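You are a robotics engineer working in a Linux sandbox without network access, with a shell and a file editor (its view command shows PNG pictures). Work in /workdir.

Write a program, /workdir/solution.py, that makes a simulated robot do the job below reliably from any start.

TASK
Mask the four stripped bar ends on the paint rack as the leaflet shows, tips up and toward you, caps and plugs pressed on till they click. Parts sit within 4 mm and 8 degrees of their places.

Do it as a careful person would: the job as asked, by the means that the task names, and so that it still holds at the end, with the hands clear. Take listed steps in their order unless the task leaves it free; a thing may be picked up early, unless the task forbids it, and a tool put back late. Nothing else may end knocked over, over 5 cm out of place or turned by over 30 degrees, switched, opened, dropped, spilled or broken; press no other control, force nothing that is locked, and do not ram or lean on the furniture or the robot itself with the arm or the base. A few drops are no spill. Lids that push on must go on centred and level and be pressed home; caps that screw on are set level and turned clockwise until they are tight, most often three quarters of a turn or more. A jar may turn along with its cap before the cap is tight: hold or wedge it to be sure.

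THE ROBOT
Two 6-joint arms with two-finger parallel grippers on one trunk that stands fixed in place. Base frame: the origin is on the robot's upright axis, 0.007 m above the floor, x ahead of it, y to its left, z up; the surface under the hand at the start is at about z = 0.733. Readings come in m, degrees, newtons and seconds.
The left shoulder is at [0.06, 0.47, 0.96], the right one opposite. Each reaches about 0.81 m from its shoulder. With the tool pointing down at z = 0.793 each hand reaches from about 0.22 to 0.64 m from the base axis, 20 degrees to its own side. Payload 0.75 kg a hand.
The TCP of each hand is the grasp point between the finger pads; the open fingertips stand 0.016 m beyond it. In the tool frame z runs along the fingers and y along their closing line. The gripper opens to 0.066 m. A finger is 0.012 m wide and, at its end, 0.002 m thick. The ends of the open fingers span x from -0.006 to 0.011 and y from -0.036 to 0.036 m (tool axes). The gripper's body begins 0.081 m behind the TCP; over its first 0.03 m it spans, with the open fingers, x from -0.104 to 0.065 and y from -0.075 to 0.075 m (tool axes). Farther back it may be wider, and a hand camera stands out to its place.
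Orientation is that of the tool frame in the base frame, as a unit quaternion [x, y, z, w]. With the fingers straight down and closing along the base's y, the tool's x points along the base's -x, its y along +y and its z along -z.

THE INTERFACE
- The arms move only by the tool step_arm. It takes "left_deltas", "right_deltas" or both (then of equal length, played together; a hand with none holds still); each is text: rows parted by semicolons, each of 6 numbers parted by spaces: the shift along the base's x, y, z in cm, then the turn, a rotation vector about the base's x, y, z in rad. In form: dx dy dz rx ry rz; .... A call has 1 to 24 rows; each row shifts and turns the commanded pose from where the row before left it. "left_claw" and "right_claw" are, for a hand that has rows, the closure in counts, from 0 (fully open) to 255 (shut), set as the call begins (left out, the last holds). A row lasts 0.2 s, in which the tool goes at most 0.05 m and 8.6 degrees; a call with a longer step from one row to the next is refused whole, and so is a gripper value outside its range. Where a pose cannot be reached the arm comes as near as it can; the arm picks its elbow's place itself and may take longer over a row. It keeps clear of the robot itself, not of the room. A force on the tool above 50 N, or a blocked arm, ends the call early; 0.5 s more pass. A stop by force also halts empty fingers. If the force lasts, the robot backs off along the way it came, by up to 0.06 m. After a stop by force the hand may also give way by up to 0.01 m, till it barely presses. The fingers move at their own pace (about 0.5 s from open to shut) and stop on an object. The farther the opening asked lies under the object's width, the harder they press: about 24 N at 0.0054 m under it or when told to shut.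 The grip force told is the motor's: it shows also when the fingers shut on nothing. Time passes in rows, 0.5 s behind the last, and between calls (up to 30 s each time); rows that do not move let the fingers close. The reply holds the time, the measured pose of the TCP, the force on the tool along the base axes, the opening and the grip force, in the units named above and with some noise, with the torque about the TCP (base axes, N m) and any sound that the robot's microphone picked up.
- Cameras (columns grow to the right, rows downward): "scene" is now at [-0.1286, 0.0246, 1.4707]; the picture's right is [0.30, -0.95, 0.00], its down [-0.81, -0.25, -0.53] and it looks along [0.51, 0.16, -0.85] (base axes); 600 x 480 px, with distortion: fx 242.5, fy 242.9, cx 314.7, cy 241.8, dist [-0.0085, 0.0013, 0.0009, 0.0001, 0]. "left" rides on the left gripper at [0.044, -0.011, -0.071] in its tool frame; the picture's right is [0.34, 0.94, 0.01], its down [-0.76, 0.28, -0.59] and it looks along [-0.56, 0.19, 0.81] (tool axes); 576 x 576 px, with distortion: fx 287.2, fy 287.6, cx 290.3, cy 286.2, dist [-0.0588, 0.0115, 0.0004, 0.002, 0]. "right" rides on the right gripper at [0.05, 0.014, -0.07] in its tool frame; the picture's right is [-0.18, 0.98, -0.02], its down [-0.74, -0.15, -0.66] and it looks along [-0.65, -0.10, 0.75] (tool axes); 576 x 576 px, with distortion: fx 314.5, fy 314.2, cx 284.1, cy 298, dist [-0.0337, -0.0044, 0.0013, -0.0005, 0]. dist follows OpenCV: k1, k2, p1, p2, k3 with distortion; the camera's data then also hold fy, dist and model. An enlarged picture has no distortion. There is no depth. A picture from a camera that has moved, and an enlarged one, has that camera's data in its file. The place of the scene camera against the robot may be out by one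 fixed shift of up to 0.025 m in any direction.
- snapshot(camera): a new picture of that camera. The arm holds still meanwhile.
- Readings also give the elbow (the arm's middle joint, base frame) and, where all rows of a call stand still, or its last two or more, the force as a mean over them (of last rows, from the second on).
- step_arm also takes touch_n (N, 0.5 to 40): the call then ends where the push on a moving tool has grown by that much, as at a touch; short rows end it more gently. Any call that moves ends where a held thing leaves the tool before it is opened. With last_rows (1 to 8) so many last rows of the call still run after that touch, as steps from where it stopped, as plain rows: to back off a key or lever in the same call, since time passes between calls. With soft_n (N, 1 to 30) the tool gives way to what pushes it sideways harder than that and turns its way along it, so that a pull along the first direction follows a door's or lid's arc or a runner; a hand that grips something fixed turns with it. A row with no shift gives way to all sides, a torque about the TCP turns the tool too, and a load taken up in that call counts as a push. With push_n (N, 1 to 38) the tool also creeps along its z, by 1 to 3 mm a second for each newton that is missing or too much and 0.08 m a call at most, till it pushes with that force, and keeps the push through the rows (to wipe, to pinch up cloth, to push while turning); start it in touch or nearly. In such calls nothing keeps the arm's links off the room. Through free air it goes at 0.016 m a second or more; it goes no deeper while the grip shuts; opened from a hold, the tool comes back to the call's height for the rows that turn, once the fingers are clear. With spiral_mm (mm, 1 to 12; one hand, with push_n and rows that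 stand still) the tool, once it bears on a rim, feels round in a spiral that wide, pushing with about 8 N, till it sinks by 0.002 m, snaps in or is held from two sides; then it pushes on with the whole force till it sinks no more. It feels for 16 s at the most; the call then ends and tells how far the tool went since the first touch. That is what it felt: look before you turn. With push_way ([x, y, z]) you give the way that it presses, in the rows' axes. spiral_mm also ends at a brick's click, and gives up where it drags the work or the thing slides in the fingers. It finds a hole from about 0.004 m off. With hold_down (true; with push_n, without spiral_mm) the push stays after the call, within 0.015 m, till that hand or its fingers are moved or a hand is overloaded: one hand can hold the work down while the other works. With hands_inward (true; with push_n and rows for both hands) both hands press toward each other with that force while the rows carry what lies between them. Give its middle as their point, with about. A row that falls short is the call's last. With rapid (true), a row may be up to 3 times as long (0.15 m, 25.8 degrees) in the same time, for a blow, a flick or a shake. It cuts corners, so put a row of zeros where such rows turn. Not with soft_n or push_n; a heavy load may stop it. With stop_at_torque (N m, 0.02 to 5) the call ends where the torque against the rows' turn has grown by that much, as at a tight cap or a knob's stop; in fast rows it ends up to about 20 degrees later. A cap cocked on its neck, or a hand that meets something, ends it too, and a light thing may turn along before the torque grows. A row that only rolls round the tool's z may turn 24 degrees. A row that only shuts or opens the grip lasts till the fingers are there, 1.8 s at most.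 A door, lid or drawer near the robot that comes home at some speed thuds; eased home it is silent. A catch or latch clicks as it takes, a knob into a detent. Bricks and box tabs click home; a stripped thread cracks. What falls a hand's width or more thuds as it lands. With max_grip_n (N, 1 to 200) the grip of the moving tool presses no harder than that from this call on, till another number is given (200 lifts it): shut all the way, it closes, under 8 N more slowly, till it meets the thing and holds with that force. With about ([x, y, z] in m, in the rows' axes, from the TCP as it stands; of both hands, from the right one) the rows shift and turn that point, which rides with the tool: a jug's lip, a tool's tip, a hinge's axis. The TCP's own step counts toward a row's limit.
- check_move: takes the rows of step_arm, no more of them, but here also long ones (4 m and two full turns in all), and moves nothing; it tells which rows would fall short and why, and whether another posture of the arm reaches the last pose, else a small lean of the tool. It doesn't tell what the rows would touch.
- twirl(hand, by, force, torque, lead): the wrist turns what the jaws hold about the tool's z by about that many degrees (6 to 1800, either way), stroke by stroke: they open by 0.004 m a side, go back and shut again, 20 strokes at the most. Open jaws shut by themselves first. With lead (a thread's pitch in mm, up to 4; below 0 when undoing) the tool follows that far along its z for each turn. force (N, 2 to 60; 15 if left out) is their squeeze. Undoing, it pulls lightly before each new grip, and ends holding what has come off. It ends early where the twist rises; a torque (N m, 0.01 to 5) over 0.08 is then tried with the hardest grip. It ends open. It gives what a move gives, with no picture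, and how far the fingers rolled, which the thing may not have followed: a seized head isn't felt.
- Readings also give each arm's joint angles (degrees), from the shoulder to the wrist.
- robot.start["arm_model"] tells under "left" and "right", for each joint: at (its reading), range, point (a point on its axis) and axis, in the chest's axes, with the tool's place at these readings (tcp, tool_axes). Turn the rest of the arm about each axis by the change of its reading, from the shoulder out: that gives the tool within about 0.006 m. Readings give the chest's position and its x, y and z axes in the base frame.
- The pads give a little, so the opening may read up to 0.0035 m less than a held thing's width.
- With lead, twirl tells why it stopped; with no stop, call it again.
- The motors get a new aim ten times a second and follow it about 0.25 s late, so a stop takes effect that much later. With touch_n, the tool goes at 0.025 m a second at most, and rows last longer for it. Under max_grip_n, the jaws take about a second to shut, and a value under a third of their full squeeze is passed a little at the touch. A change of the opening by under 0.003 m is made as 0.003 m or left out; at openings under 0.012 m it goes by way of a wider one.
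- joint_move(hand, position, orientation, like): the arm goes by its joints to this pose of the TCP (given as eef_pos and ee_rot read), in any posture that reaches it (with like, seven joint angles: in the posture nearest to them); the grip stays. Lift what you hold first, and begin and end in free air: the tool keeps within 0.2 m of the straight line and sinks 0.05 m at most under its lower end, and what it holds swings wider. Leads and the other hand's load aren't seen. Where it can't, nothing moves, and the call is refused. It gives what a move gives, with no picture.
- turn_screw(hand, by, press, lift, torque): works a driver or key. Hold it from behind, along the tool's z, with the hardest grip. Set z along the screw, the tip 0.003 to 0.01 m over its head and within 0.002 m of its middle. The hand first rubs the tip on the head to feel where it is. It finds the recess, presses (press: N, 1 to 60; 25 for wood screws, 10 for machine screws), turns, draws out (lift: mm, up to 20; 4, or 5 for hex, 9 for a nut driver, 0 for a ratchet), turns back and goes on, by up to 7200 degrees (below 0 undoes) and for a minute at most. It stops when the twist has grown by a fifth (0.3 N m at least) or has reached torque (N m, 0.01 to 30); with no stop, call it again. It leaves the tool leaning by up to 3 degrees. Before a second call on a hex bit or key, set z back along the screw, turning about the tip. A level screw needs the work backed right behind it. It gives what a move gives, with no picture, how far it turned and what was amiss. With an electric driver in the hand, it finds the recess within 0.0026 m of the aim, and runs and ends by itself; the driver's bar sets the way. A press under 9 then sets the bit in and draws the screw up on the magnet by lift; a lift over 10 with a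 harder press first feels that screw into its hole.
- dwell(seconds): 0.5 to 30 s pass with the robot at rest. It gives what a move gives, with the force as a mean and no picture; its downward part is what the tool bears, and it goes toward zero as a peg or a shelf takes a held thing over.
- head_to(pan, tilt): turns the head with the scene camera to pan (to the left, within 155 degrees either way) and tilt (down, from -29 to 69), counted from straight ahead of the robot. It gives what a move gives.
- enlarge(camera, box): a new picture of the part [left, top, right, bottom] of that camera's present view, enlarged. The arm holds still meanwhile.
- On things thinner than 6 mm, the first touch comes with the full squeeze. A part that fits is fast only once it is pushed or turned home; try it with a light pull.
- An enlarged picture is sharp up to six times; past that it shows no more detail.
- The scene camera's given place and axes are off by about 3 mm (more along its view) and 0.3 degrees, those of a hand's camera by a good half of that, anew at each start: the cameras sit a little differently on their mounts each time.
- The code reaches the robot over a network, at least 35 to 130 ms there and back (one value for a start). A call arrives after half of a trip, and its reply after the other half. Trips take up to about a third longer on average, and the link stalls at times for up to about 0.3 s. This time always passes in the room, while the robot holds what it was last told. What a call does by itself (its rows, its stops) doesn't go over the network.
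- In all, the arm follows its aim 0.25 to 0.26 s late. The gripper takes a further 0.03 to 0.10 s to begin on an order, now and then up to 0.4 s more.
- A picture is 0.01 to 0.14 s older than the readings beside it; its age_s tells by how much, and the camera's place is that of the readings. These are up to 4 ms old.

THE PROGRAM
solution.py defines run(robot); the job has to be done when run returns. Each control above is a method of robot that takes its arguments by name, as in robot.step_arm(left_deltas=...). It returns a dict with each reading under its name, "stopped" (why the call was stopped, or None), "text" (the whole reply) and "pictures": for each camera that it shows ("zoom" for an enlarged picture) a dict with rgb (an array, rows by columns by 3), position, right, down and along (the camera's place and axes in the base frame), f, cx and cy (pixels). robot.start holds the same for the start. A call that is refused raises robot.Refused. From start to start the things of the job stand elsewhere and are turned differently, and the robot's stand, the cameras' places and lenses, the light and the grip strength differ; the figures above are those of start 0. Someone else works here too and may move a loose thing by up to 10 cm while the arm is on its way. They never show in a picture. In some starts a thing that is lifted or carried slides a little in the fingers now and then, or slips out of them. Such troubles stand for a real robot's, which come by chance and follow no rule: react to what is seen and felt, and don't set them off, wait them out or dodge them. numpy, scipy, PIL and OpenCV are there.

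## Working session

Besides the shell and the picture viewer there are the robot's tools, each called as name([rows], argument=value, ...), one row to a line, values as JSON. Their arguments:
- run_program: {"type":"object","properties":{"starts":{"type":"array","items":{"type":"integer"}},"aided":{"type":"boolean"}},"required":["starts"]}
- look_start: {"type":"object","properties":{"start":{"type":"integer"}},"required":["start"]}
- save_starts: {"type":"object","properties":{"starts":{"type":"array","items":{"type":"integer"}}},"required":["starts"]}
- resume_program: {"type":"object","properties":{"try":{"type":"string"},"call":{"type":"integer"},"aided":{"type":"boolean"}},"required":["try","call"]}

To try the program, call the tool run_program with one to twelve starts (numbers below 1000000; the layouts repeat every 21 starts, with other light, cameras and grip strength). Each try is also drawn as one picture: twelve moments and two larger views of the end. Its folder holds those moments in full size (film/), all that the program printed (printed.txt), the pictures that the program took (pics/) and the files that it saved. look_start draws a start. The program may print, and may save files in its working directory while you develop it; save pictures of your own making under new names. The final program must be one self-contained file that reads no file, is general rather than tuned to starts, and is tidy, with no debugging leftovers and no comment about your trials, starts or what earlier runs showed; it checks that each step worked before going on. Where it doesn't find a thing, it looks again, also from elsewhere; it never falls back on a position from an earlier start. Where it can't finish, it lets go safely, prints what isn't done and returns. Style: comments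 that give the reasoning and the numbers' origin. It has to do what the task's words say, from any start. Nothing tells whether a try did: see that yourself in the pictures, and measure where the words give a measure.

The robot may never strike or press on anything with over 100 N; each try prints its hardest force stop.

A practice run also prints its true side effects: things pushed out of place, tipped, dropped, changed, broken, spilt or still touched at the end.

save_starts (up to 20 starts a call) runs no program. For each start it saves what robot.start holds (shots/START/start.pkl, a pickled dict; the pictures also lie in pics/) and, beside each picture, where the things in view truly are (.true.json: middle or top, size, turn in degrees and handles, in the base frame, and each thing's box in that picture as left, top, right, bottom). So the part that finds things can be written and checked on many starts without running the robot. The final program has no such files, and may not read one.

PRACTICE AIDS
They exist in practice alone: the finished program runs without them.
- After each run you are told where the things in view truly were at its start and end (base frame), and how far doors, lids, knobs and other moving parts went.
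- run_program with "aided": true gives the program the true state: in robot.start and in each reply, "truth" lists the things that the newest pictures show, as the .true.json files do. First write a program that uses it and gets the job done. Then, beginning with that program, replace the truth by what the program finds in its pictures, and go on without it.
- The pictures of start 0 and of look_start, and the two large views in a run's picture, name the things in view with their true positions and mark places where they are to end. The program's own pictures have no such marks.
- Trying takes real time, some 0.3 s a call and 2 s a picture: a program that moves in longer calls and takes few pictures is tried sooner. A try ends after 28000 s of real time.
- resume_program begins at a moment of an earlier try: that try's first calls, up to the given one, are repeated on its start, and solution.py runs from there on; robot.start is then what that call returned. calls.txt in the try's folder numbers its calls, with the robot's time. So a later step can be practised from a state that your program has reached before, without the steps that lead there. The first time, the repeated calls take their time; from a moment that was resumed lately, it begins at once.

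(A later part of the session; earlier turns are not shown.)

```bash
cd /workdir && cat src/i_job.py
```

```text
# ---------------------------------------------------------------- the job

# How far under its width the grip is told to close on each kind, in mm. 3 mm gives about 6 N,
# which leaves the thin cap round; 8 mm gives the full force.
SQUEEZE = {"spindle": 8, "collar": 3.8, "bar": 8, "cap": 3, "plug": 8}
PATIENCE = {"spindle": 4, "collar": 2, "bar": 4, "cap": 2, "plug": 1}  # how often a stall is met with more force


def leaning(side, x, y, z, azimuth=0, lean=0):
    """A tool pose given for the right arm (m, degrees), mirrored for the left one."""
    mirror = -1 if side == "left" else 1
    return frame([x, mirror * y, z], rot(EZ * mirror * azimuth * DEG) @ rot(EY * (180 - lean) * DEG))


def same_spin(kind, pose, like):
    """A part's pose with the spin of `like`, if the part is round."""
    return pose if kind == "bar" else spun(pose, like)


class Job:
    def __init__(self, robot):
        self.robot = robot
        self.world = World(robot.start)
        self.arms = {side: Arm(robot, self.world, side) for side in SIDES}
        self.wide = self.clutter = self.schedule = None
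        self.tries = Counter()  # goes at mending each mounted part
        self.setbacks = 0       # mishaps since a part last went on
        self.snap_force = {}    # what each cap has clicked at

    # ---- getting about

    def travel(self, arm, tool, opening=None):
        """Take a hand, with what it holds, over everything to a pose in free air."""
        world, goal = self.world, arm.joints_for(tool, 0)
        if self.clutter is None:  # nothing is known yet, but the hands start well over the table
            return arm.follow(eased([arm.q] + joint_line(arm.q, goal))[1:])
        hand = [finger_points(opening or arm.opening), body_points(world, arm.side)]
        hand += [world.skin(thing.shape, inverse(arm.tool) @ world.pose(thing))[::7]
                 for thing in world.known() if thing.hand == arm.side]
        room = Room(world, self.clutter)
        for _ in range(3):
            with suppress(FellShort):  # this can happen where the wrist is straight; from there it goes on well
                return arm.follow(route(room, arm.side, arm.q, goal, np.vstack(hand)), opening=opening)
        raise Mishap("the %s arm doesn't get there" % arm.side)

    def park(self, *sides):
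        """Over its own shoulder's line a hand is out of the scene camera's view and the other's way."""
        for side in sides:
            tool = leaning(side, .3, -.45, self.world.table + .31)
            if np.linalg.norm(self.arms[side].tool[:3, 3] - tool[:3, 3]) > .04:
                self.travel(self.arms[side], tool)

    # ---- looking

    def overview(self):
        """The whole work area from the scene camera, put together from six enlarged parts."""
        self.park(*SIDES)
        corners = np.array([(x, y, self.world.table) for x in (.2, .84) for y in (-.56, .56)])
        pixels = self.wide.project(apply(inverse(self.wide.told), corners))
        low, high = np.maximum(pixels.min(0), 0), np.minimum(pixels.max(0), self.wide.size)
        tile = self.wide.size * ((high - low) / (2.85, 1.9) / self.wide.size).max()
        boxes = [np.r_[u, v, u + tile[0], v + tile[1]] for v in (low[1], high[1] - tile[1])
                 for u in np.linspace(low[0], high[0] - tile[0], 3)]
        picture = Picture("scene", stitched([
            self.robot.enlarge(camera="scene", box=[int(edge) for edge in box])["pictures"]["zoom"] for box in boxes]))
        self.world.prepare(picture)
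        return picture

    def get_to_know(self):
        """Find the things, then learn where the hands truly are."""
        world = self.world
        self.park(*SIDES)
        self.robot.head_to(pan=(0, 9, -9)[self.setbacks % 3], tilt=50)
        self.wide = Picture("scene", self.robot.snapshot(camera="scene")["pictures"]["scene"])
        picture = self.overview()
        find_upright(world, picture)
        if len(world.known()) < len(world.things) / 2:
            raise Mishap("most of the parts don't show")
        self.clutter = Clutter(world, picture)
        for arm in self.arms.values():
            self.calibrate(arm)
        if len(world.known()) < len(world.things):
            picture = self.take_stock(np.ones_like(self.clutter.bare))
        self.clutter = Clutter(world, picture)
        self.schedule = Schedule(world, self.clutter)

    def viewpoints(self, side):
        """Tool poses in free air from which a hand's camera looks over the table."""
        room = Room(self.world, self.clutter)
        grid = product((.28, .36, .44, .52), (-.42, -.3, -.18, -.06, .06), self.world.table + np.array([.17, .25]),
                       (-60, 10, 80, 140), (0, 22))
        tools = [leaning(side, *entry) for entry in grid]
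        return [tool for tool in tools
                if posture_cost(arm_joints(side, tool)) < 1.5 and room.hand_cost(side, tool, WIDEST, -.03 * EZ) < .1]

    def calibrate(self, arm):
        """Learn an arm's joint offsets from the four views that tell the most."""
        world, useful = self.world, 0
        views = [(tool, world.preview(arm.side, arm_joints(arm.side, tool))) for tool in self.viewpoints(arm.side)]
        for _ in range(10):
            # A bearing is good to about 2 mrad.
            gains = [np.linalg.slogdet(np.eye(len(H)) + H @ world.P @ H.T / .002 ** 2)[1] * (len(H) >= 8) for _, H in views]
            self.travel(arm, views.pop(np.argmax(gains))[0])
            useful += len(world.observe(arm.picture(), world.known(), at_least=3)) >= 3
            if useful == 4:
                return self.park(arm.side)
        raise Mishap("the %s hand's camera doesn't show the parts" % arm.side)

    def look(self, arm, *bodies, but=()):
        """Look closely at some (kind, pose) and learn from what shows; returns the picture and the sightings."""
        picture = arm.picture(np.vstack([self.world.skin(SHAPES[kind], pose)[::10] for kind, pose in bodies]))
        return picture, self.world.observe(picture, [thing for thing in self.world.known() if thing not in but])

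    def look_at_held(self, arm, thing, *bodies, but=()):
        """See how a part sits in the fingers, where it may have slid or swung."""
        world = self.world
        held = inverse(arm.tool) @ world.pose(thing)
        to_origin = lever(held[:3, 3] - PAD)
        world.loosen(thing.slot, to_origin @ spread([.6, .1, .6], [.4, 1.2, .4]) @ to_origin.T)
        picture, seen = self.look(arm, (thing.kind, world.pose(thing)), *bodies, but=[thing, *but])
        poses = [arm.tool @ frame(PAD + EZ * slid * MM, rot(EY * swing * DEG)) @ frame(-PAD) @ held
                 for slid in (-4, 0, 4) for swing in range(-28, 29, 4)]
        near = world.match(picture, [thing]).get(thing)
        wide = world.sight(picture, thing, poses, 8 * MM, floor=.36)
        if wide and (not near or wide.merit > 1.2 * near.merit):
            world.put_in_hand(thing, arm.side, inverse(arm.tool) @ world.from_picture(picture, wide.pose), spread(3, 4))
            near = wide
        if not near or not world.absorb(picture, {thing: near}):
            raise Mishap("the %s doesn't show in the hand" % thing.kind)
        return picture

    def look_at_seat(self, arm, thing, number):
        """See a held part and its seat in one picture; returns the seat."""
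        world, kind = self.world, thing.kind
        bars = [world.mounted("bar", number)] if kind == "plug" else []
        picture = self.look_at_held(arm, thing, (kind, world.seat(kind, number) @ frame(EZ * TRAVEL[kind] * MM / 3)), but=bars)
        if not all(find_swung(world, picture, bar, 10) for bar in bars):
            raise Mishap("a bar end's mouth doesn't show where it was")
        return world.seat(kind, number)

    def inspect(self, arm, thing):
        """Look whether a part that was left on its seat is all the way on."""
        world, kind, number = self.world, thing.kind, thing.seat
        bars = [world.mounted("bar", number)] if kind == "plug" else []
        world.jostle(number)
        seat = world.seat(kind, number)
        picture, _ = self.look(arm, (kind, seat), (kind, seat @ frame(EZ * TRAVEL[kind] * MM)), but=[thing, *bars])
        if bars and find_swung(world, picture, thing, 20):
            world.observe(picture, bars)
        if not find_on_seat(world, picture, thing, number):
            raise Mishap("the %s doesn't show on its seat" % kind)

    def look_at_swing(self, arm, thing):
        """See how far a mounted bar end, or its plug, has swung round."""
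        world = self.world
        bar, plug = (world.mounted(kind, thing.seat) for kind in ("bar", "plug"))
        picture, _ = self.look(arm, (thing.kind, world.pose(thing)), but=[bar, plug])
        # From above, the bare tube mirrors the table, and its edges are faint.
        if not (plug and find_swung(world, picture, plug, 20) or find_swung(world, picture, bar, 20, floor=.3)):
            raise Mishap("a mounted %s doesn't show where it was" % thing.kind)

    def take_stock(self, bare=None):
        """Look over the whole table for what has moved or gone missing; returns the picture."""
        world, bare = self.world, self.clutter.bare if bare is None else bare
        picture = self.overview()
        for bar in world.known("bar"):
            if bar.seat is not None and not find_swung(world, picture, bar, 30):
                find_swung(world, picture, bar, 180)
        seen = world.observe(picture, world.known())
        for thing in world.known()[::-1]:
            if thing is not world.rack and thing not in seen and not world.is_covered(thing) and world.in_view(picture, thing):
                thing.known = False
        world.prepare(picture)
        find_missing(world, picture, bare)
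        self.search_by_hand(bare)
        return picture

    def search_by_hand(self, bare):
        """What the scene camera can't see may show to a hand. Each view takes in what the others left out."""
        world = self.world
        if len(world.known()) == len(world.things):
            return
        ground = np.array(list(product(np.arange(.22, .75, .03), np.arange(-.5, .51, .03), [world.table])))
        views, unseen = [], np.ones(len(ground))
        for side in SIDES:
            for tool in self.viewpoints(side):
                camera = tool @ world.mounts[side]
                places, steep = apply(inverse(camera), ground), unit(camera[:3, 3] - ground)[:, 2]
                views.append((side, tool, (abs(places[:, :2]).max(1) < .85 * places[:, 2]) * (steep > .6) * steep))
        for _ in range(10):
            side, tool, shown = max(views, key=lambda view: view[2] @ unseen)
            unseen *= 1 - shown
            self.park(*set(SIDES) - {side})
            self.travel(self.arms[side], tool, WIDEST)
            picture = self.arms[side].picture()
            world.observe(picture, world.known())
            find_missing(world, picture, bare)
            if len(world.known()) == len(world.things):
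                return
        raise Mishap("a %s is nowhere to be seen" % next(thing.kind for thing in world.things if not thing.known))

    # ---- handling

    def approach(self, arm, thing, carry, way=None):
        """Hover over a part and look at it; returns the exact tool pose for the carry and the way back from it."""
        world, tool = self.world, carry.start @ inverse(carry.held)
        way = way_up(tool) if way is None else way
        self.park(*set(SIDES) - {arm.side})
        arm.parted = carry.opening
        self.travel(arm, shifted(tool, way), arm.parted)
        if thing.seat is not None and thing.kind in ("bar", "plug"):
            self.look_at_swing(arm, thing)
        else:
            world.loosen(thing.slot, spread([.7, .7, 0], [0, 0, .5]))
            if thing not in self.look(arm, (thing.kind, carry.start))[1] and thing.seat is None:
                thing.known = False
                raise Mishap("the %s isn't where it was" % thing.kind)
        return same_spin(thing.kind, world.pose(thing), carry.start) @ inverse(carry.held), way

    def descend(self, arm, tool, way):
        if arm.correction(shifted(tool, way), PAD, unit(way), 3 * MM, .02)[0] > 1:
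            arm.line(shifted(tool, .8 * way))
        arm.line(shifted(tool, unit(way) * MM), 8 * MM)
        if not arm.settle(tool, across=1 * MM, along=1 * MM):
            arm.back_off(shifted(tool, way))
            raise Mishap("the fingers met something on their way down")

    def let_go(self, arm, way):
        arm.relax()
        arm.grip(arm.parted)
        arm.line(shifted(arm.tool, way))

    def pick(self, arm, thing, carry):
        world, kind = self.world, thing.kind
        width = WIDTH[kind] * world.scale * MM
        tool, way = self.approach(arm, thing, carry)
        self.descend(arm, tool, way)
        arm.grip(width - SQUEEZE[kind] * MM, gently=kind == "cap")
        if not (arm.holds and -4.5 * MM < arm.opening - width < 2 * MM):  # the pads give by up to 3.5 mm
            self.let_go(arm, way)
            raise Mishap("the fingers missed the %s" % kind)
        held = inverse(arm.tool) @ tool @ carry.held
        turn = rot(EY * twist_between(carry.held, held)[4])
        slid = (apply(held @ inverse(carry.held), PAD) - PAD) * [1, 0, 1]
        held = frame(PAD + slid, turn) @ frame(-PAD) @ carry.held
        to_origin = lever(held[:3, 3] - PAD)
        world.put_in_hand(thing, arm.side, held, to_origin @ spread([.5, .4, .5], [1, 1.5, 1]) @ to_origin.T)
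        arm.line(shifted(arm.tool, way))
        self.look_at_held(arm, thing)

    def aim(self, arm, thing, pose):
        """The tool pose that puts the held part at this pose, and the part's origin in the tool."""
        now = self.world.pose(thing)
        held = inverse(arm.tool) @ now
        return same_spin(thing.kind, pose, now) @ inverse(held), held[:3, 3]

    def bring(self, arm, thing, carry, way):
        """Carry the held part to that far short of the carry's end."""
        held = same_spin(thing.kind, inverse(arm.tool) @ self.world.pose(thing), carry.held)
        self.travel(arm, shifted(carry.end @ inverse(held), way))

    def set_down(self, arm, thing, carry):
        world, kind = self.world, thing.kind
        self.bring(arm, thing, carry, EZ * 20 * MM)
        with suppress(Mishap):  # even a part that doesn't show is safest on the table
            self.look_at_held(arm, thing)
        tool, point = self.aim(arm, thing, carry.end)
        arm.line(shifted(tool, EZ * 3 * MM), 8 * MM)
        arm.settle(shifted(tool, EZ * 3 * MM), point, across=3 * MM, along=2 * MM)
        arm.line(tool, strain=STILL)
        pose = world.pose(thing)
        if pose[2, 2] > .9:
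            pose = standing(kind, np.r_[pose[:2, 3], world.table], heading(pose[:3, 0]))
        world.put_on_table(thing, pose, 3, lies_flat=pose[2, 2] > .9)
        self.let_go(arm, way_up(tool))

    def line_up(self, arm, thing, number):
        """Hold a part 2 mm before its seat, by pictures that show both.
< truncated lines 279-288 >
...))
            if not np.isfinite(posture_cost(arm.joints_for(home, arm.q[3]), spare=0)):
                raise Mishap("the %s has turned too far in the fingers" % kind)
            if gap > 5 * MM:
                arm.line(goal, 6 * MM)
            there = arm.settle(goal, point, axis, across, gap / 4 + 1.3 * MM)
        return there, home, point, axis

    def slide(self, arm, home, point, axis, travel, end, patience):
        """Edge a part along its seat till it is `end` short of home; returns whether it has entered.

        Steps are short till it is past the chamfers. Each time it stalls it is wiggled, under 1.5 N more.
        """
        stalls, before, step = 0, np.inf, 0
        while True:
            left = (apply(arm.tool, point) - apply(home, point)) @ axis
            entered = left < travel - min(5 * MM, .6 * (travel - end))
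            stalled = before - left < .25 * step
            stalls += stalled
            if left < end + .9 * MM or stalls > patience + entered:
                return entered
            before, step = left, min(left - end, 7 * MM if entered else 3.5 * MM)
            q = arm.correction(shifted(home, axis * (left - step)), point, axis, (1.2 if entered else .6) * MM, .7 * MM)[1]
            arm.follow(arm.wiggle(q, point) if stalled else [q], strain=arm.pushing(-axis * 1.5 * stalls, point))

    def push_in(self, arm, home, point, axis):
        """Push a held plug that has entered its tube on till it clicks.

        A push along its axis would bear the tip down, and the bar end's ring would prise the cap off.
        So the tip is raised by 3.5 mm, to the middle of its play, and pushed nearly level.
        """
        world, home = self.world, shifted(home, EZ * 3.5 * MM)
        snaps = world.snaps[world.at_pin]
        self.slide(arm, home, point, axis, TRAVEL["plug"] * world.scale * MM, MM, 0)
        if world.snaps[world.at_pin] == snaps:
            arm.bear_on(arm.correction(home, point, axis, MM, MM)[1], -unit(axis * [1, 1, .4]), point,
                        (1.5, 3, 4.5, 6, 8, 10, 12, 15, 18))

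    def slide_on(self, arm, thing, number, home, point, axis):
        """Slide a part that is lined up onto its seat; returns whether it is on.

        A part that catches on the rim turns in the fingers, or pushes a bar end aside, while the
        hand goes on as if all were well. So unless it clicks, a picture has to show it entered.
        """
        world, kind, snaps = self.world, thing.kind, self.world.snaps[number]
        travel, end = TRAVEL[kind] * world.scale * MM, let_go_at(world, kind)
        halt = {"bar": travel - 9 * MM, "plug": travel - 4 * MM}.get(kind, end)
        if not self.slide(arm, home, point, axis, travel, halt, PATIENCE[kind]):
            return False
        if kind == "plug" and world.snaps[number] == snaps:
            self.push_in(arm, home, point, axis)
        if world.snaps[number] > snaps:
            return True
        world.jostle(number)
        seat = self.look_at_seat(arm, thing, number)
        place = (inverse(seat) @ world.pose(thing))[:3, 3]
        if np.hypot(*place[:2]) > 3.5 * MM or travel - place[2] < .4 * (travel - halt) - MM * (kind == "collar"):
            return False
        home, point = self.aim(arm, thing, seat)
        if kind == "bar":
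            self.slide(arm, home, point, axis, travel, end, PATIENCE[kind])
        if kind == "collar":  # let go more than about 1.3 mm off centre, it cocks and hangs
            arm.settle(shifted(home, axis * end), point, axis, .6 * MM, 1.3 * MM, tries=10)
        return True

    def mount(self, arm, thing, carry, number):
        world, kind = self.world, thing.kind
        way = way_off(world, kind, carry.end)
        self.bring(arm, thing, carry, way)
        world.at_pin = number
        for _ in range(5):
            there, home, point, axis = self.line_up(arm, thing, number)
            try:
                if there and self.slide_on(arm, thing, number, home, point, axis):
                    break
            except Mishap:
                if not arm.holds:
                    self.let_go(arm, way)
                    raise
            arm.relax()
            arm.back_off(shifted(home, way - axis * 8 * MM))
            world.jostle(number)
        else:
            raise Mishap("the %s doesn't go on" % kind)
        world.put_on_seat(thing, number, spun(world.seat(kind, number), world.pose(thing)))
        self.let_go(arm, way - axis * let_go_at(world, kind))
        self.inspect(arm, thing)

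    def get_at(self, thing, carry, way=None):
        """Hover over a mounted part; returns the arm, its exact tool pose at the part, and the way back."""
        if not carry.side:
            raise Mishap("no hand can get at a mounted %s" % thing.kind)
        arm, self.world.at_pin = self.arms[carry.side], thing.seat
        return arm, *self.approach(arm, thing, carry, way)

    def take_hold(self, thing, squeeze, way=None):
        """Close the fingers on a mounted part, to so many mm under its width; returns what get_at does."""
        planner, room = self.schedule.planners[thing.kind], self.schedule.room([thing])
        arm, tool, way = self.get_at(thing, planner.carry(planner.stations(room, self.world.pose(thing), way)), way)
        self.descend(arm, tool, way)
        arm.grip((WIDTH[thing.kind] * self.world.scale - squeeze) * MM, gently=thing.kind == "bar")
        return arm, tool, way

    def press(self, thing):
        """Press a cap or collar down with the fingertips. A grip would squash it.

        A collar that hangs is cocked, and only jams harder under an even push. It drops once its
        high side is brought down.
        """
        world, kind, number, tip = self.world, thing.kind, thing.seat, TIP_CORNERS[1]
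        first, last, uphill = press_stroke(world, thing)
        planner, axis = Planner(world, kind, presses(kind, world.scale)), first[:3, 2]
        way = way_off(world, kind, first) - axis * (world.proud(thing) - 5 * MM)
        stations = planner.stations(self.schedule.room([thing]), shifted(last, axis * 2 * MM), way)
        for station in stations:
            station.favour(last[:3, 3], uphill)
        carry = planner.carry(stations)
        arm = self.get_at(thing, carry, way)[0]
        tool, goal = (spun(pose, carry.start) @ inverse(carry.held) for pose in press_stroke(world, thing)[:2])
        arm.line(shifted(tool, axis * 4 * MM), 8 * MM)
        if arm.settle(shifted(tool, axis * 2.5 * MM), tip, axis, (1.5 if kind == "cap" else .8) * MM, 2 * MM):
            stroke = tool[:3, 3] - goal[:3, 3]
            self.slide(arm, goal, tip, unit(stroke), np.linalg.norm(stroke), 0, 3 if kind == "collar" else 0)
            if kind == "cap" and world.clicks_owed(number) > 0:
                self.snap_on(arm, thing, goal, axis)
        arm.relax()
        arm.line(shifted(goal, way))
        self.inspect(arm, thing)

    def snap_on(self, arm, cap, goal, axis):
        """Bear on a cap till it clicks. One that has clicked before won't need much more than it did then."""
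        tip, snaps = TIP_CORNERS[1], self.world.snaps[cap.seat]
        forces = range(3, min(self.snap_force.get(cap, 27), 27) + 7, 3)
        force = arm.bear_on(arm.correction(goal, tip, axis, MM, MM)[1], -axis, tip, forces)
        if self.world.snaps[cap.seat] > snaps:
            self.snap_force[cap] = max(force, self.snap_force.get(cap, 12))

    def remount(self, thing):
        """Lift off a cap or collar that is too cocked to be pressed, and put it on anew; False if no hand can."""
        planner, room, number = self.schedule.planners[thing.kind], self.schedule.room([thing]), thing.seat
        carry = planner.carry(planner.stations(room, self.world.pose(thing)), planner.seat_stations(room, number))
        if carry.side:
            self.pick(self.arms[carry.side], thing, carry)
            self.mount(self.arms[carry.side], thing, carry, number)
        return bool(carry.side)

    def reseat(self, thing):
        """Take a mounted spindle, bar end or plug again and guide it home."""
        world, kind, number = self.world, thing.kind, thing.seat
        axis = world.seat(kind, number)[:3, 2]
        arm, tool, way = self.take_hold(thing, 3 if kind == "bar" else SQUEEZE[kind], axis * .03 if kind == "plug" else None)
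        pose, proud = world.pose(thing), max(world.proud(thing), 0)
        home = spun(world.seat(kind, number), pose) @ inverse(pose) @ tool
        arm.line(shifted(home, axis * proud), 4 * MM, strain=STILL)
        if kind == "plug":
            self.push_in(arm, home, PAD, axis)
        else:
            self.slide(arm, home, apply(inverse(tool), pose[:3, 3]), axis, proud, 0, PATIENCE[kind])
        self.let_go(arm, way)
        self.inspect(arm, thing)

    def square(self, bar):
        """Turn a mounted bar end square to the rack, between fingers that are too loose to lever it."""
        world = self.world
        arm, tool, way = self.take_hold(bar, -.5)
        pose = world.pose(bar)
        world.swing(bar.seat, -world.skew(bar))
        goal = world.pose(bar) @ inverse(pose) @ tool
        arm.line(goal, 4 * MM)
        arm.settle(goal, PAD, world.pose(bar)[:3, 1], 2.5 * MM, .4 * MM, tries=4)
        self.let_go(arm, way)
        self.look_at_swing(arm, bar)

    # ---- the whole

    def needs_press(self, thing):
        """Whether a part is on its seat but not home. A cap that has popped may need it anew."""
        world, number = self.world, thing.seat
        if number is None or thing.kind not in CLICKING or not thing.home:
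            return number is not None and not thing.home
        plugged = world.mounted("plug", number)
        suspect = thing.kind == "plug" or world.pops[number] or not plugged
        return suspect and world.clicks_owed(number) > 0 and self.tries[thing, world.pops[number]] < (2 if plugged else 4)

    def is_askew(self, thing, degrees):
        return thing.kind == "bar" and thing.seat is not None and abs(self.world.skew(thing)) > degrees * DEG

    def mend(self, thing, degrees):
        """Have another go at a mounted part that isn't home, or off square by over so many degrees.

        Returns False if it needs none, or has had enough of them.
        """
        world, turns = self.world, self.tries[thing, "turns"]
        if self.needs_press(thing) and self.tries[thing] < 8:
            self.tries.update([thing, (thing, world.pops[thing.seat])])
            limit = 10 if thing.kind == "cap" else 15 if self.tries[thing] == 5 else 40
            if thing.kind not in PRESSED_TOP:
                self.reseat(thing)
            elif not (world.pose(thing)[2, 2] < np.cos(limit * DEG) and self.remount(thing)):
                self.press(thing)
        elif self.is_askew(thing, max(degrees, 1.5 + .6 * turns)) and turns < 8:
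            self.tries[thing, "turns"] += 1
            self.square(thing)
        else:
            return False
        return True

    def move_next(self, kind):
        thing, carry, number = self.schedule.next_carry(kind)
        arm = self.arms[carry.side]
        try:
            self.pick(arm, thing, carry)
            if number is None:
                self.set_down(arm, thing, carry)
            else:
                self.mount(arm, thing, carry, number)
                self.setbacks = 0
        except Mishap:
            self.schedule.planners[thing.kind].shun(carry)
            raise

    def next_step(self):
        """Do the first thing that is still to be done; False if there is none."""
        world = self.world
        for kind in ORDER:
            if any(self.mend(thing, 6) for thing in world.known(kind)):
                return True
            if world.open_seats(kind):
                self.move_next(kind)
                return True
            if kind != ORDER[-1] and not self.tries[kind]:  # each finished step is looked over once
                self.tries[kind] += 1
                self.take_stock()
                return True
        self.take_stock()
        # A bar end that is 1.5 degrees off square has its plug 3 mm out of place.
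        return any(world.open_seats(kind) for kind in ORDER) or any(self.mend(thing, 1.5) for thing in world.known())

    def put_away(self, arm, thing):
        """Set a held part down on a free spot: upright if the hand can, else as it is held."""
        world, kind, pose = self.world, thing.kind, self.world.pose(thing)
        ways = Ways((inverse(arm.tool) @ pose)[None], np.zeros(1), [arm.parted])
        planner, room = Planner(world, kind, ways, [arm.side]), self.schedule.room(done=ORDER)
        for poses in (upright_poses(kind), *halfway_poses(world, kind), lying(world, kind, EZ * 4 * MM, -pose[2, :3], 45)):
            carry = planner.to_table(room, poses)
            if carry.side:
                return self.set_down(arm, thing, carry)
        raise Mishap("there is no place to set the %s down" % kind)

    def free_hands(self):
        for arm in self.arms.values():
            arm.relax()
            thing = self.world.held(arm.side)
            if thing and arm.holds:
                self.put_away(arm, thing)
            elif thing:
                thing.known = False
            elif arm.holds:  # it was broken off while it gripped a part in its place
                arm.grip(arm.parted)

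    def undone(self):
        """What is still amiss, in words."""
        world = self.world
        faults = ["no %s on pin %d" % (kind, number + 1) for kind in ORDER for number in world.open_seats(kind)]
        faults += ["the %s on pin %d is out of place" % (thing.kind, thing.seat + 1) for thing in world.known()
                   if thing.seat is not None and (not thing.home or self.is_askew(thing, 4))]
        return faults + ["a click is missing on pin %d" % (number + 1) for number in range(4) if world.clicks_owed(number) > 0]

    def work(self):
        """Go through the job. After each mishap, free the hands, see how things stand and go on from there."""
        for _ in range(40):
            try:
                if self.schedule:
                    self.free_hands()
                    self.take_stock()
                else:
                    self.get_to_know()
                while self.next_step():
                    pass
                return
            except (Mishap, self.robot.Refused) as mishap:
                print("Setback:", mishap)
                self.setbacks += 1
                if self.setbacks > 7:
                    return

    def finish(self):
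        for _ in range(3):
            with suppress(Mishap, self.robot.Refused):
                self.free_hands()
                self.park(*SIDES)
                break
        faults = self.undone()
        print("Not done: " + "; ".join(faults) if faults else "All four bar ends are masked.")


def run(robot):
    cv2.setNumThreads(1)
    job = Job(robot)
    try:
        job.work()
    finally:
        job.finish()
```

```bash
cd /workdir && cat src/a_base.py src/b_shape.py src/c_robot.py
```

```text
from collections import Counter, namedtuple
from contextlib import suppress
from itertools import combinations, permutations, product

import cv2
import numpy as np
from scipy.linalg import block_diag
from scipy.spatial import ConvexHull, cKDTree
from scipy.spatial.transform import Rotation

MM = 1e-3
DEG = np.pi / 180
EX, EY, EZ = np.eye(3)


class Mishap(Exception):
    """A step did not go as planned; the job takes stock and tries again."""


class FellShort(Mishap):
    """The robot found no joint angles for a row, and ended the call there."""


# ---------------------------------------------------------------- geometry

def unit(v):
    return v / np.maximum(np.linalg.norm(v, axis=-1, keepdims=True), 1e-12)


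def rot(vector):
    """Rotation matrix of a rotation vector."""
    return cv2.Rodrigues(np.array(vector, float))[0]


def rotvec(R):
    """Rotation vector of a rotation matrix."""
    return cv2.Rodrigues(np.ascontiguousarray(R[:3, :3]))[0].ravel()


def skew(v):
    return np.array([[0, -v[2], v[1]], [v[2], 0, -v[0]], [-v[1], v[0], 0]])


def frame(p=(0, 0, 0), R=np.eye(3)):
    T = np.eye(4)
    T[:3, :3], T[:3, 3] = R, p
    return T


def inverse(T):
    return frame(-T[:3, :3].T @ T[:3, 3], T[:3, :3].T)


def apply(T, points):
    return points @ T[:3, :3].T + T[:3, 3]


def shifted(T, shift):
    return frame(T[:3, 3] + shift, T[:3, :3])


def nudged(T, twist):
    """T shifted by twist[:3] and turned about its own origin by twist[3:]."""
    return frame(T[:3, 3] + twist[:3], rot(twist[3:]) @ T[:3, :3])


def spun(pose, like):
    """The pose turned about its own z to be as near to `like` as it can."""
    y = unit(np.cross(pose[:3, 2], like[:3, 0]))
    return frame(pose[:3, 3], np.c_[np.cross(y, pose[:3, 2]), y, pose[:3, 2]])


def twist_between(A, B):
    """The twist that nudges A into B."""
    return np.concatenate([B[:3, 3] - A[:3, 3], rotvec(B[:3, :3] @ A[:3, :3].T)])


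def lever(arm):
    """Carries a twist over to a point that lies `arm` away."""
    L = np.eye(6)
    L[:3, 3:] = -skew(arm)
    return L


def both(R):
    """Turns a twist's two halves by R."""
    B = np.zeros((6, 6))
    B[:3, :3] = B[3:, 3:] = R[:3, :3]
    return B


def spread(mm, degrees):
    """Covariance of a twist from its standard deviations."""
    return np.diag(np.r_[np.ones(3) * mm * MM, np.ones(3) * degrees * DEG] ** 2)


def steps(first, last, longest):
    """Evenly spaced values from first to last, no farther apart than `longest`."""
    return np.linspace(first, last, int(abs(last - first) / longest) + 2)


def eased(path):
    """The path with its last step slowed down, so that nothing swings past its end."""
    return list(path[:-1]) + [path[-2] + (path[-1] - path[-2]) * part for part in (.6, .9, 1)]


def heading(v):
    return np.arctan2(v[..., 1], v[..., 0])


def angle_between(a, b):
    return np.arccos(np.clip(unit(a) @ unit(b), -1, 1))


def wrapped(angle):
    return (angle + np.pi) % (2 * np.pi) - np.pi


# ---------------------------------------------------------------- shapes

def behind_hull(planes, eye, points):
    """Which points a convex body (rows n, d with n.x + d <= 0) hides from the eye."""
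    start = points @ planes[:, :3].T + planes[:, 3]
    rate = (eye - points) @ planes[:, :3].T + 1e-12
    cut = -start / rate
    return np.where(rate < 0, cut, 0).max(1, initial=0) < np.where(rate > 0, cut, 1).min(1, initial=1)


class Shape:
    """A thing's edges, and the tubes and blocks that can hide them. Built in mm, kept in m."""

    def __init__(self, spacing=2.5):
        self.spacing = spacing
        self.edges = np.zeros((0, 7))  # point, tangent, radius (> 0: a cylinder's outline)
        self.tubes = np.zeros((0, 9))  # start, axis, length, outer and inner radius
        self.blocks = []
        self.skin = np.zeros((0, 3))   # surface points, 2 mm apart at most

    def _edge(self, points, tangents, radius=0.0):
        rows = np.c_[points * MM, tangents + 0 * points, np.full(len(points), radius * MM)]
        self.edges = np.vstack([self.edges, rows])

    def line(self, a, b, radius=0.0):
        a, b = np.array(a, float), np.array(b, float)
        n = max(1, round(np.linalg.norm(b - a) / self.spacing))
        self._edge(a + np.outer((np.arange(n) + .5) / n, b - a), unit(b - a), radius)
        return self

    def circles(self, *radius_height, origin=(0, 0, 0), axis=EZ):
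        across = np.cross(EY, axis)
        for radius, height in radius_height:
            n = max(12, round(2 * np.pi * radius / self.spacing))
            angle = (np.arange(n) + .5)[:, None] * 2 * np.pi / n
            out = np.cos(angle) * across + np.sin(angle) * EY
            self._edge(origin + height * axis + radius * out, np.cross(axis, out))
        return self

    def tube(self, low, high, outer, inner=0.0, origin=(0, 0, 0), axis=EZ, outline=True):
        a, b = origin + low * axis, origin + high * axis
        if outline:
            self.line(a, b, outer).line(b, a, outer)
        # A little undersize, so that a body doesn't hide its own edges.
        sizes = [high - low - .2, outer - .1, inner and inner + .1]
        self.tubes = np.vstack([self.tubes, np.r_[(a + .1 * axis) * MM, axis, np.array(sizes) * MM]])
        rings = [(outer, h) for h in steps(low, high, 2)]
        for radius, height in rings + [(r, h) for r in steps(inner, outer, 2)[:-1] for h in (low, high)]:
            angle = steps(0, 2 * np.pi, 2 / max(radius, .1))[1:, None]
            out = np.cos(angle) * np.cross(EY, axis) + np.sin(angle) * EY
            self.skin = np.vstack([self.skin, (origin + height * axis + radius * out) * MM])
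        return self

    def block(self, half_x, half_y, height):
        corners = np.array([[1, 1, 0], [-1, 1, 0], [-1, -1, 0], [1, -1, 0]]) * [half_x, half_y, 0]
        for a, b in zip(corners, np.roll(corners, 1, 0)):
            self.line(a + height * EZ, b + height * EZ)  # the bottom edges are lost in shadow
        offsets = (.1 - np.array([half_x, half_y, height, half_x, half_y, 0])) * MM
        self.blocks.append(np.c_[np.vstack([np.eye(3), -np.eye(3)]), offsets])
        top = [(x, y, height) for x in steps(-half_x, half_x, 2) for y in steps(-half_y, half_y, 2)]
        self.skin = np.vstack([self.skin, np.array(top) * MM])
        return self

    def hides(self, eye, points):
        """Which points this shape hides from the eye (all in the shape's frame)."""
        start, axis = self.tubes[:, :3], self.tubes[:, 3:6]
        length, outer, inner = self.tubes[:, 6:].T
        ray = eye - points
        along = points @ axis.T - (start * axis).sum(1)
        rate = ray @ axis.T + 1e-12
        a = (ray * ray).sum(1)[:, None] - rate ** 2 + 1e-12
        b = (points * ray).sum(1)[:, None] - ray @ start.T - along * rate
        c = ((points[:, None] - start) ** 2).sum(2) - along ** 2
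        nearest, miss = -b / a, c - b * b / a
        in_wall = np.sqrt(np.maximum(outer ** 2 - miss, 0) / a)
        in_bore = np.sqrt(np.maximum(inner ** 2 - miss, 0) / a)
        ends = -along / rate, (length - along) / rate
        enter = np.maximum(np.maximum(np.minimum(*ends), nearest - in_wall), 0)
        leave = np.minimum(np.minimum(np.maximum(*ends), nearest + in_wall), 1)
        hidden = ((enter < leave) & ((enter < nearest - in_bore) | (leave > nearest + in_bore))).any(1)
        for planes in self.blocks:
            hidden |= behind_hull(planes, eye, points)
        return hidden

    def edge_points(self, eye):
        points, tangents, radius = self.edges[:, :3], self.edges[:, 3:6], self.edges[:, 6:]
        toward = eye - points
        toward -= tangents * (toward * tangents).sum(1, keepdims=True)
        cos = np.minimum(radius / np.linalg.norm(toward, axis=1, keepdims=True), 1)
        toward = unit(toward)
        return points + radius * (cos * toward + np.sqrt(1 - cos ** 2) * np.cross(tangents, toward))

    def outline(self, eye):
        """Points and tangents of the edges that show from the eye."""
        points = self.edge_points(eye)
        shown = ~self.hides(eye, points)
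        return points[shown], self.edges[shown, 3:6]


# Typical sizes in mm, measured on close-up pictures. Each part's origin is the middle of the end
# that goes first onto its seat, with z up. Their common scale is estimated anew each time.
RACK_HALF, RACK_HEIGHT, PIN_PITCH, PIN_HEIGHT = (31.1, 122.2), 15.5, 60.8, 26.3
SHOULDER, SPINDLE_HEIGHT, COLLAR_HEIGHT, RING_HEIGHT = 28.8, 70.3, 8.55, 22.8
CAP_HEIGHT, CAP_DEPTH, PLUG_HEIGHT, STEM, HOLDER_HEIGHT, PLUG_PITCH = 15.7, 8.3, 26.4, 10.7, 14.0, 45.1
TUBE_RADIUS, TUBE_HEIGHT, BEND_START, BEND_RADIUS, BEND, TIP_LENGTH = 10.8, 11.6, 68.5, 39.0, 40 * DEG, 25.0
HOLE_FLOOR = 4.8  # a plug in its holder stands this high over the table
TIP_AXIS = np.array([np.cos(BEND), 0, np.sin(BEND)])
ORDER = ("spindle", "collar", "bar", "cap", "plug")  # the leaflet's steps 2 to 6
CLICKING = ("cap", "plug")
# How far each kind slides along its seat from first touch to home.
TRAVEL = {"spindle": PIN_HEIGHT - 1.5, "collar": SPINDLE_HEIGHT - SHOULDER, "cap": CAP_DEPTH, "plug": STEM,
          "bar": SPINDLE_HEIGHT - SHOULDER - COLLAR_HEIGHT}


def on_bend(angle):
    return np.array([BEND_START + BEND_RADIUS * np.sin(angle), 0, TUBE_HEIGHT + BEND_RADIUS * (1 - np.cos(angle))])


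def pin_foot(number):
    return np.array([0, (number - 1.5) * PIN_PITCH, RACK_HEIGHT])


def make_shapes():
    spindle = Shape().circles((13.6, 0), (13.6, SHOULDER), (10.55, SHOULDER), (10.55, 68.2), (8.8, SPINDLE_HEIGHT))
    spindle.tube(0, SHOULDER, 13.6).tube(SHOULDER, 68.2, 10.55).tube(67, SPINDLE_HEIGHT, 8.8, outline=False)

    collar = Shape().circles((16, .2), (16, 8.35), (11.9, COLLAR_HEIGHT), (11, 7.6), (11, .95), (11.9, 0))
    collar.tube(.2, 8.35, 16, 11.9).tube(.95, 7.6, 16, 11, outline=False)

    cap = Shape().circles((11.7, 0), (16.05, 0), (16.05, 13.6), (14.6, CAP_HEIGHT))
    cap.tube(0, 13.6, 16.05, 11.7).tube(CAP_DEPTH, CAP_HEIGHT, 14.6, outline=False)

    plug = Shape(2).circles((6.2, 0), (8.2, 1.9), (8.2, STEM), (10.85, STEM), (10.85, 24.9), (9.4, PLUG_HEIGHT))
    plug.tube(1.9, STEM, 8.2).tube(STEM, 24.9, 10.85)
    plug.tube(0, 3, 6.2, outline=False).tube(24, PLUG_HEIGHT, 9.4, outline=False)

    bar = Shape(3).circles((16, 0), (16, RING_HEIGHT), (10.95, RING_HEIGHT), (10.95, 0))
    bar.tube(0, RING_HEIGHT, 16, 10.95).tube(14, BEND_START, TUBE_RADIUS, origin=TUBE_HEIGHT * EZ, axis=EX)
    bar.tube(3, RING_HEIGHT - 3, 5.5, origin=-18 * EX, outline=False)  # the clamp's ears
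    bend = [on_bend(angle) for angle in np.linspace(0, BEND, 5)]
    for a, b in zip(bend, bend[1:]):
        bar.tube(0, np.linalg.norm(b - a), TUBE_RADIUS, origin=a, axis=unit(b - a))
    bar.tube(0, TIP_LENGTH, TUBE_RADIUS, origin=bend[-1], axis=TIP_AXIS)
    bar.spacing = 1.6  # the mouth is what a plug is aimed by
    bar.circles((TUBE_RADIUS, TIP_LENGTH), (8.55, TIP_LENGTH), origin=bend[-1], axis=TIP_AXIS)

    rack = Shape(7).block(*RACK_HALF, RACK_HEIGHT)
    rack.spacing = 2.5
    for number in range(4):
        rack.tube(0, PIN_HEIGHT - 1.5, 3.9, origin=pin_foot(number))
        rack.circles((3.9, PIN_HEIGHT - 1.5), (2.4, PIN_HEIGHT), origin=pin_foot(number))

    holder = Shape(5).block(17.6, 88.2, HOLDER_HEIGHT)
    return dict(spindle=spindle, collar=collar, bar=bar, cap=cap, plug=plug, rack=rack, holder=holder)


SHAPES = make_shapes()


# ---------------------------------------------------------------- the robot's body

# Link lengths and ranges are those of robot.start["arm_model"]. Of the seven readings the third
# never moves, and the left arm counts three of the others the other way round.
SIDES = ("left", "right")
SHOULDERS = {"left": np.array([.06, .47, .96]), "right": np.array([.06, -.47, .96])}
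MIRROR = {"left": np.array([-1, 1, 1, -1, 1, -1]), "right": np.ones(6)}
UPPER_ARM, FOREARM, HAND = np.array([.0595, 0, .3]), .3, .2
JOINT_LOW = np.array([-175, -104, 2, -175, -105, -175]) * DEG
JOINT_HIGH = np.array([175, 70, 178, 175, 126, 175]) * DEG
WIDEST = .066


def arm_pose(side, q):
    """The tool's pose at these joint angles, and its twist per joint (6 x 6)."""
    waist = rot(EZ * q[0])
    elbow = SHOULDERS[side] + waist @ rot(EY * q[1]) @ UPPER_ARM
    forearm = waist @ rot(EY * (q[1] + q[2])) @ rot(EZ * q[3])
    wrist = elbow + FOREARM * forearm[:, 2]
    R = forearm @ rot(EY * q[4]) @ rot(EZ * q[5])
    tcp = wrist + HAND * R[:, 2]
    axes = np.array([EZ, waist[:, 1], waist[:, 1], forearm[:, 2], forearm[:, 1], R[:, 2]])
    points = np.array([SHOULDERS[side], SHOULDERS[side], elbow, wrist, wrist, wrist])
    return frame(tcp, R), np.c_[np.cross(axes, tcp - points), axes].T


def arm_joints(side, tools, roll_near=0.0):
    """Joint angles (..., 6) for tool poses (..., 4, 4), elbow up; nan where out of reach.

    Of the wrist's two solutions, this is the one whose forearm roll is nearer to roll_near.
    """
    wrist = tools[..., :3, 3] - HAND * tools[..., :3, 2] - SHOULDERS[side]
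    waist, out, up = heading(wrist), np.hypot(wrist[..., 0], wrist[..., 1]), wrist[..., 2]
    upper, crank = np.linalg.norm(UPPER_ARM), np.arctan2(UPPER_ARM[0], UPPER_ARM[2])
    cos = (out ** 2 + up ** 2 - upper ** 2 - FOREARM ** 2) / (2 * upper * FOREARM)
    bend = np.arccos(np.where(abs(cos) < 1, cos, np.nan))
    pitch = np.arctan2(out, up) - np.arctan2(FOREARM * np.sin(bend), upper + FOREARM * cos) + bend
    cw, sw, cp, sp = np.cos(waist), np.sin(waist), np.cos(pitch), np.sin(pitch)
    forearm = np.stack([cw * cp, sw * cp, -sp, -sw, cw, 0 * cw, cw * sp, sw * sp, cp], -1)
    M = forearm.reshape(np.shape(waist) + (3, 3)) @ tools[..., :3, :3]
    sign = np.where(M[..., 0, 2] * np.cos(roll_near) + M[..., 1, 2] * np.sin(roll_near) < 0, -1, 1)
    return np.stack([waist, pitch - bend - crank, bend + crank,
                     np.arctan2(sign * M[..., 1, 2], sign * M[..., 0, 2]),
                     sign * np.arccos(np.clip(M[..., 2, 2], -1, 1)),
                     np.arctan2(sign * M[..., 2, 1], -sign * M[..., 2, 0])], -1)


def refined_joints(side, q, tool):
    """Joint readings come in tenths of a degree, a mm at the tool; the tool's pose is told finer."""
    T, J = arm_pose(side, q)
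    weight = 1 / np.repeat([.1 * MM, .1 * DEG], 3)
    A = J * weight[:, None]
    return q + np.linalg.solve(A.T @ A + np.eye(6) / (.1 * DEG) ** 2, A.T @ (weight * twist_between(T, tool)))


def read_joints(reply, side):
    q = np.array(reply[side + "_joint angles"])[[0, 1, 3, 4, 5, 6]] * DEG * MIRROR[side]
    tool = frame(reply[side + "_eef_pos"], Rotation.from_quat(reply[side + "_ee_rot"]).as_matrix())
    return refined_joints(side, q, tool)


# One finger as a convex body, in mm in the tool frame, with y counted from its pad. This and the
# boxes of the hand (x, y and z ranges) were read off pictures of one hand taken by the other.
FINGER_CORNERS = MM * np.array([(x, y, z) for z, xs, ys in (
    (15.7, (-2.5, 10), (0, 2)), (-35, (-20, 20), (5, 25)), (-55, (-26, 31), (7, 28)), (-75, (-19, 22), (7, 28)))
    for x in xs for y in ys])
FINGER = ConvexHull(FINGER_CORNERS)
HAND_BOXES = MM * np.array([
    [(-36, 31), (-77, 77), (-110, -75)],    # finger rail
    [(-60, 35), (-35, 35), (-200, -110)],   # motor and wrist
    [(-113, -60), (-25, 25), (-138, -93)],  # unused camera on the back of the hand
])


def behind_fingers(opening, eye, points):
    """Which points the two fingers hide from the eye (tool frame)."""
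    pad = EY * opening / 2
    return (behind_hull(FINGER.equations, eye - pad, points - pad)
            | behind_hull(FINGER.equations, eye * [1, -1, 1] - pad, points * [1, -1, 1] - pad))
```

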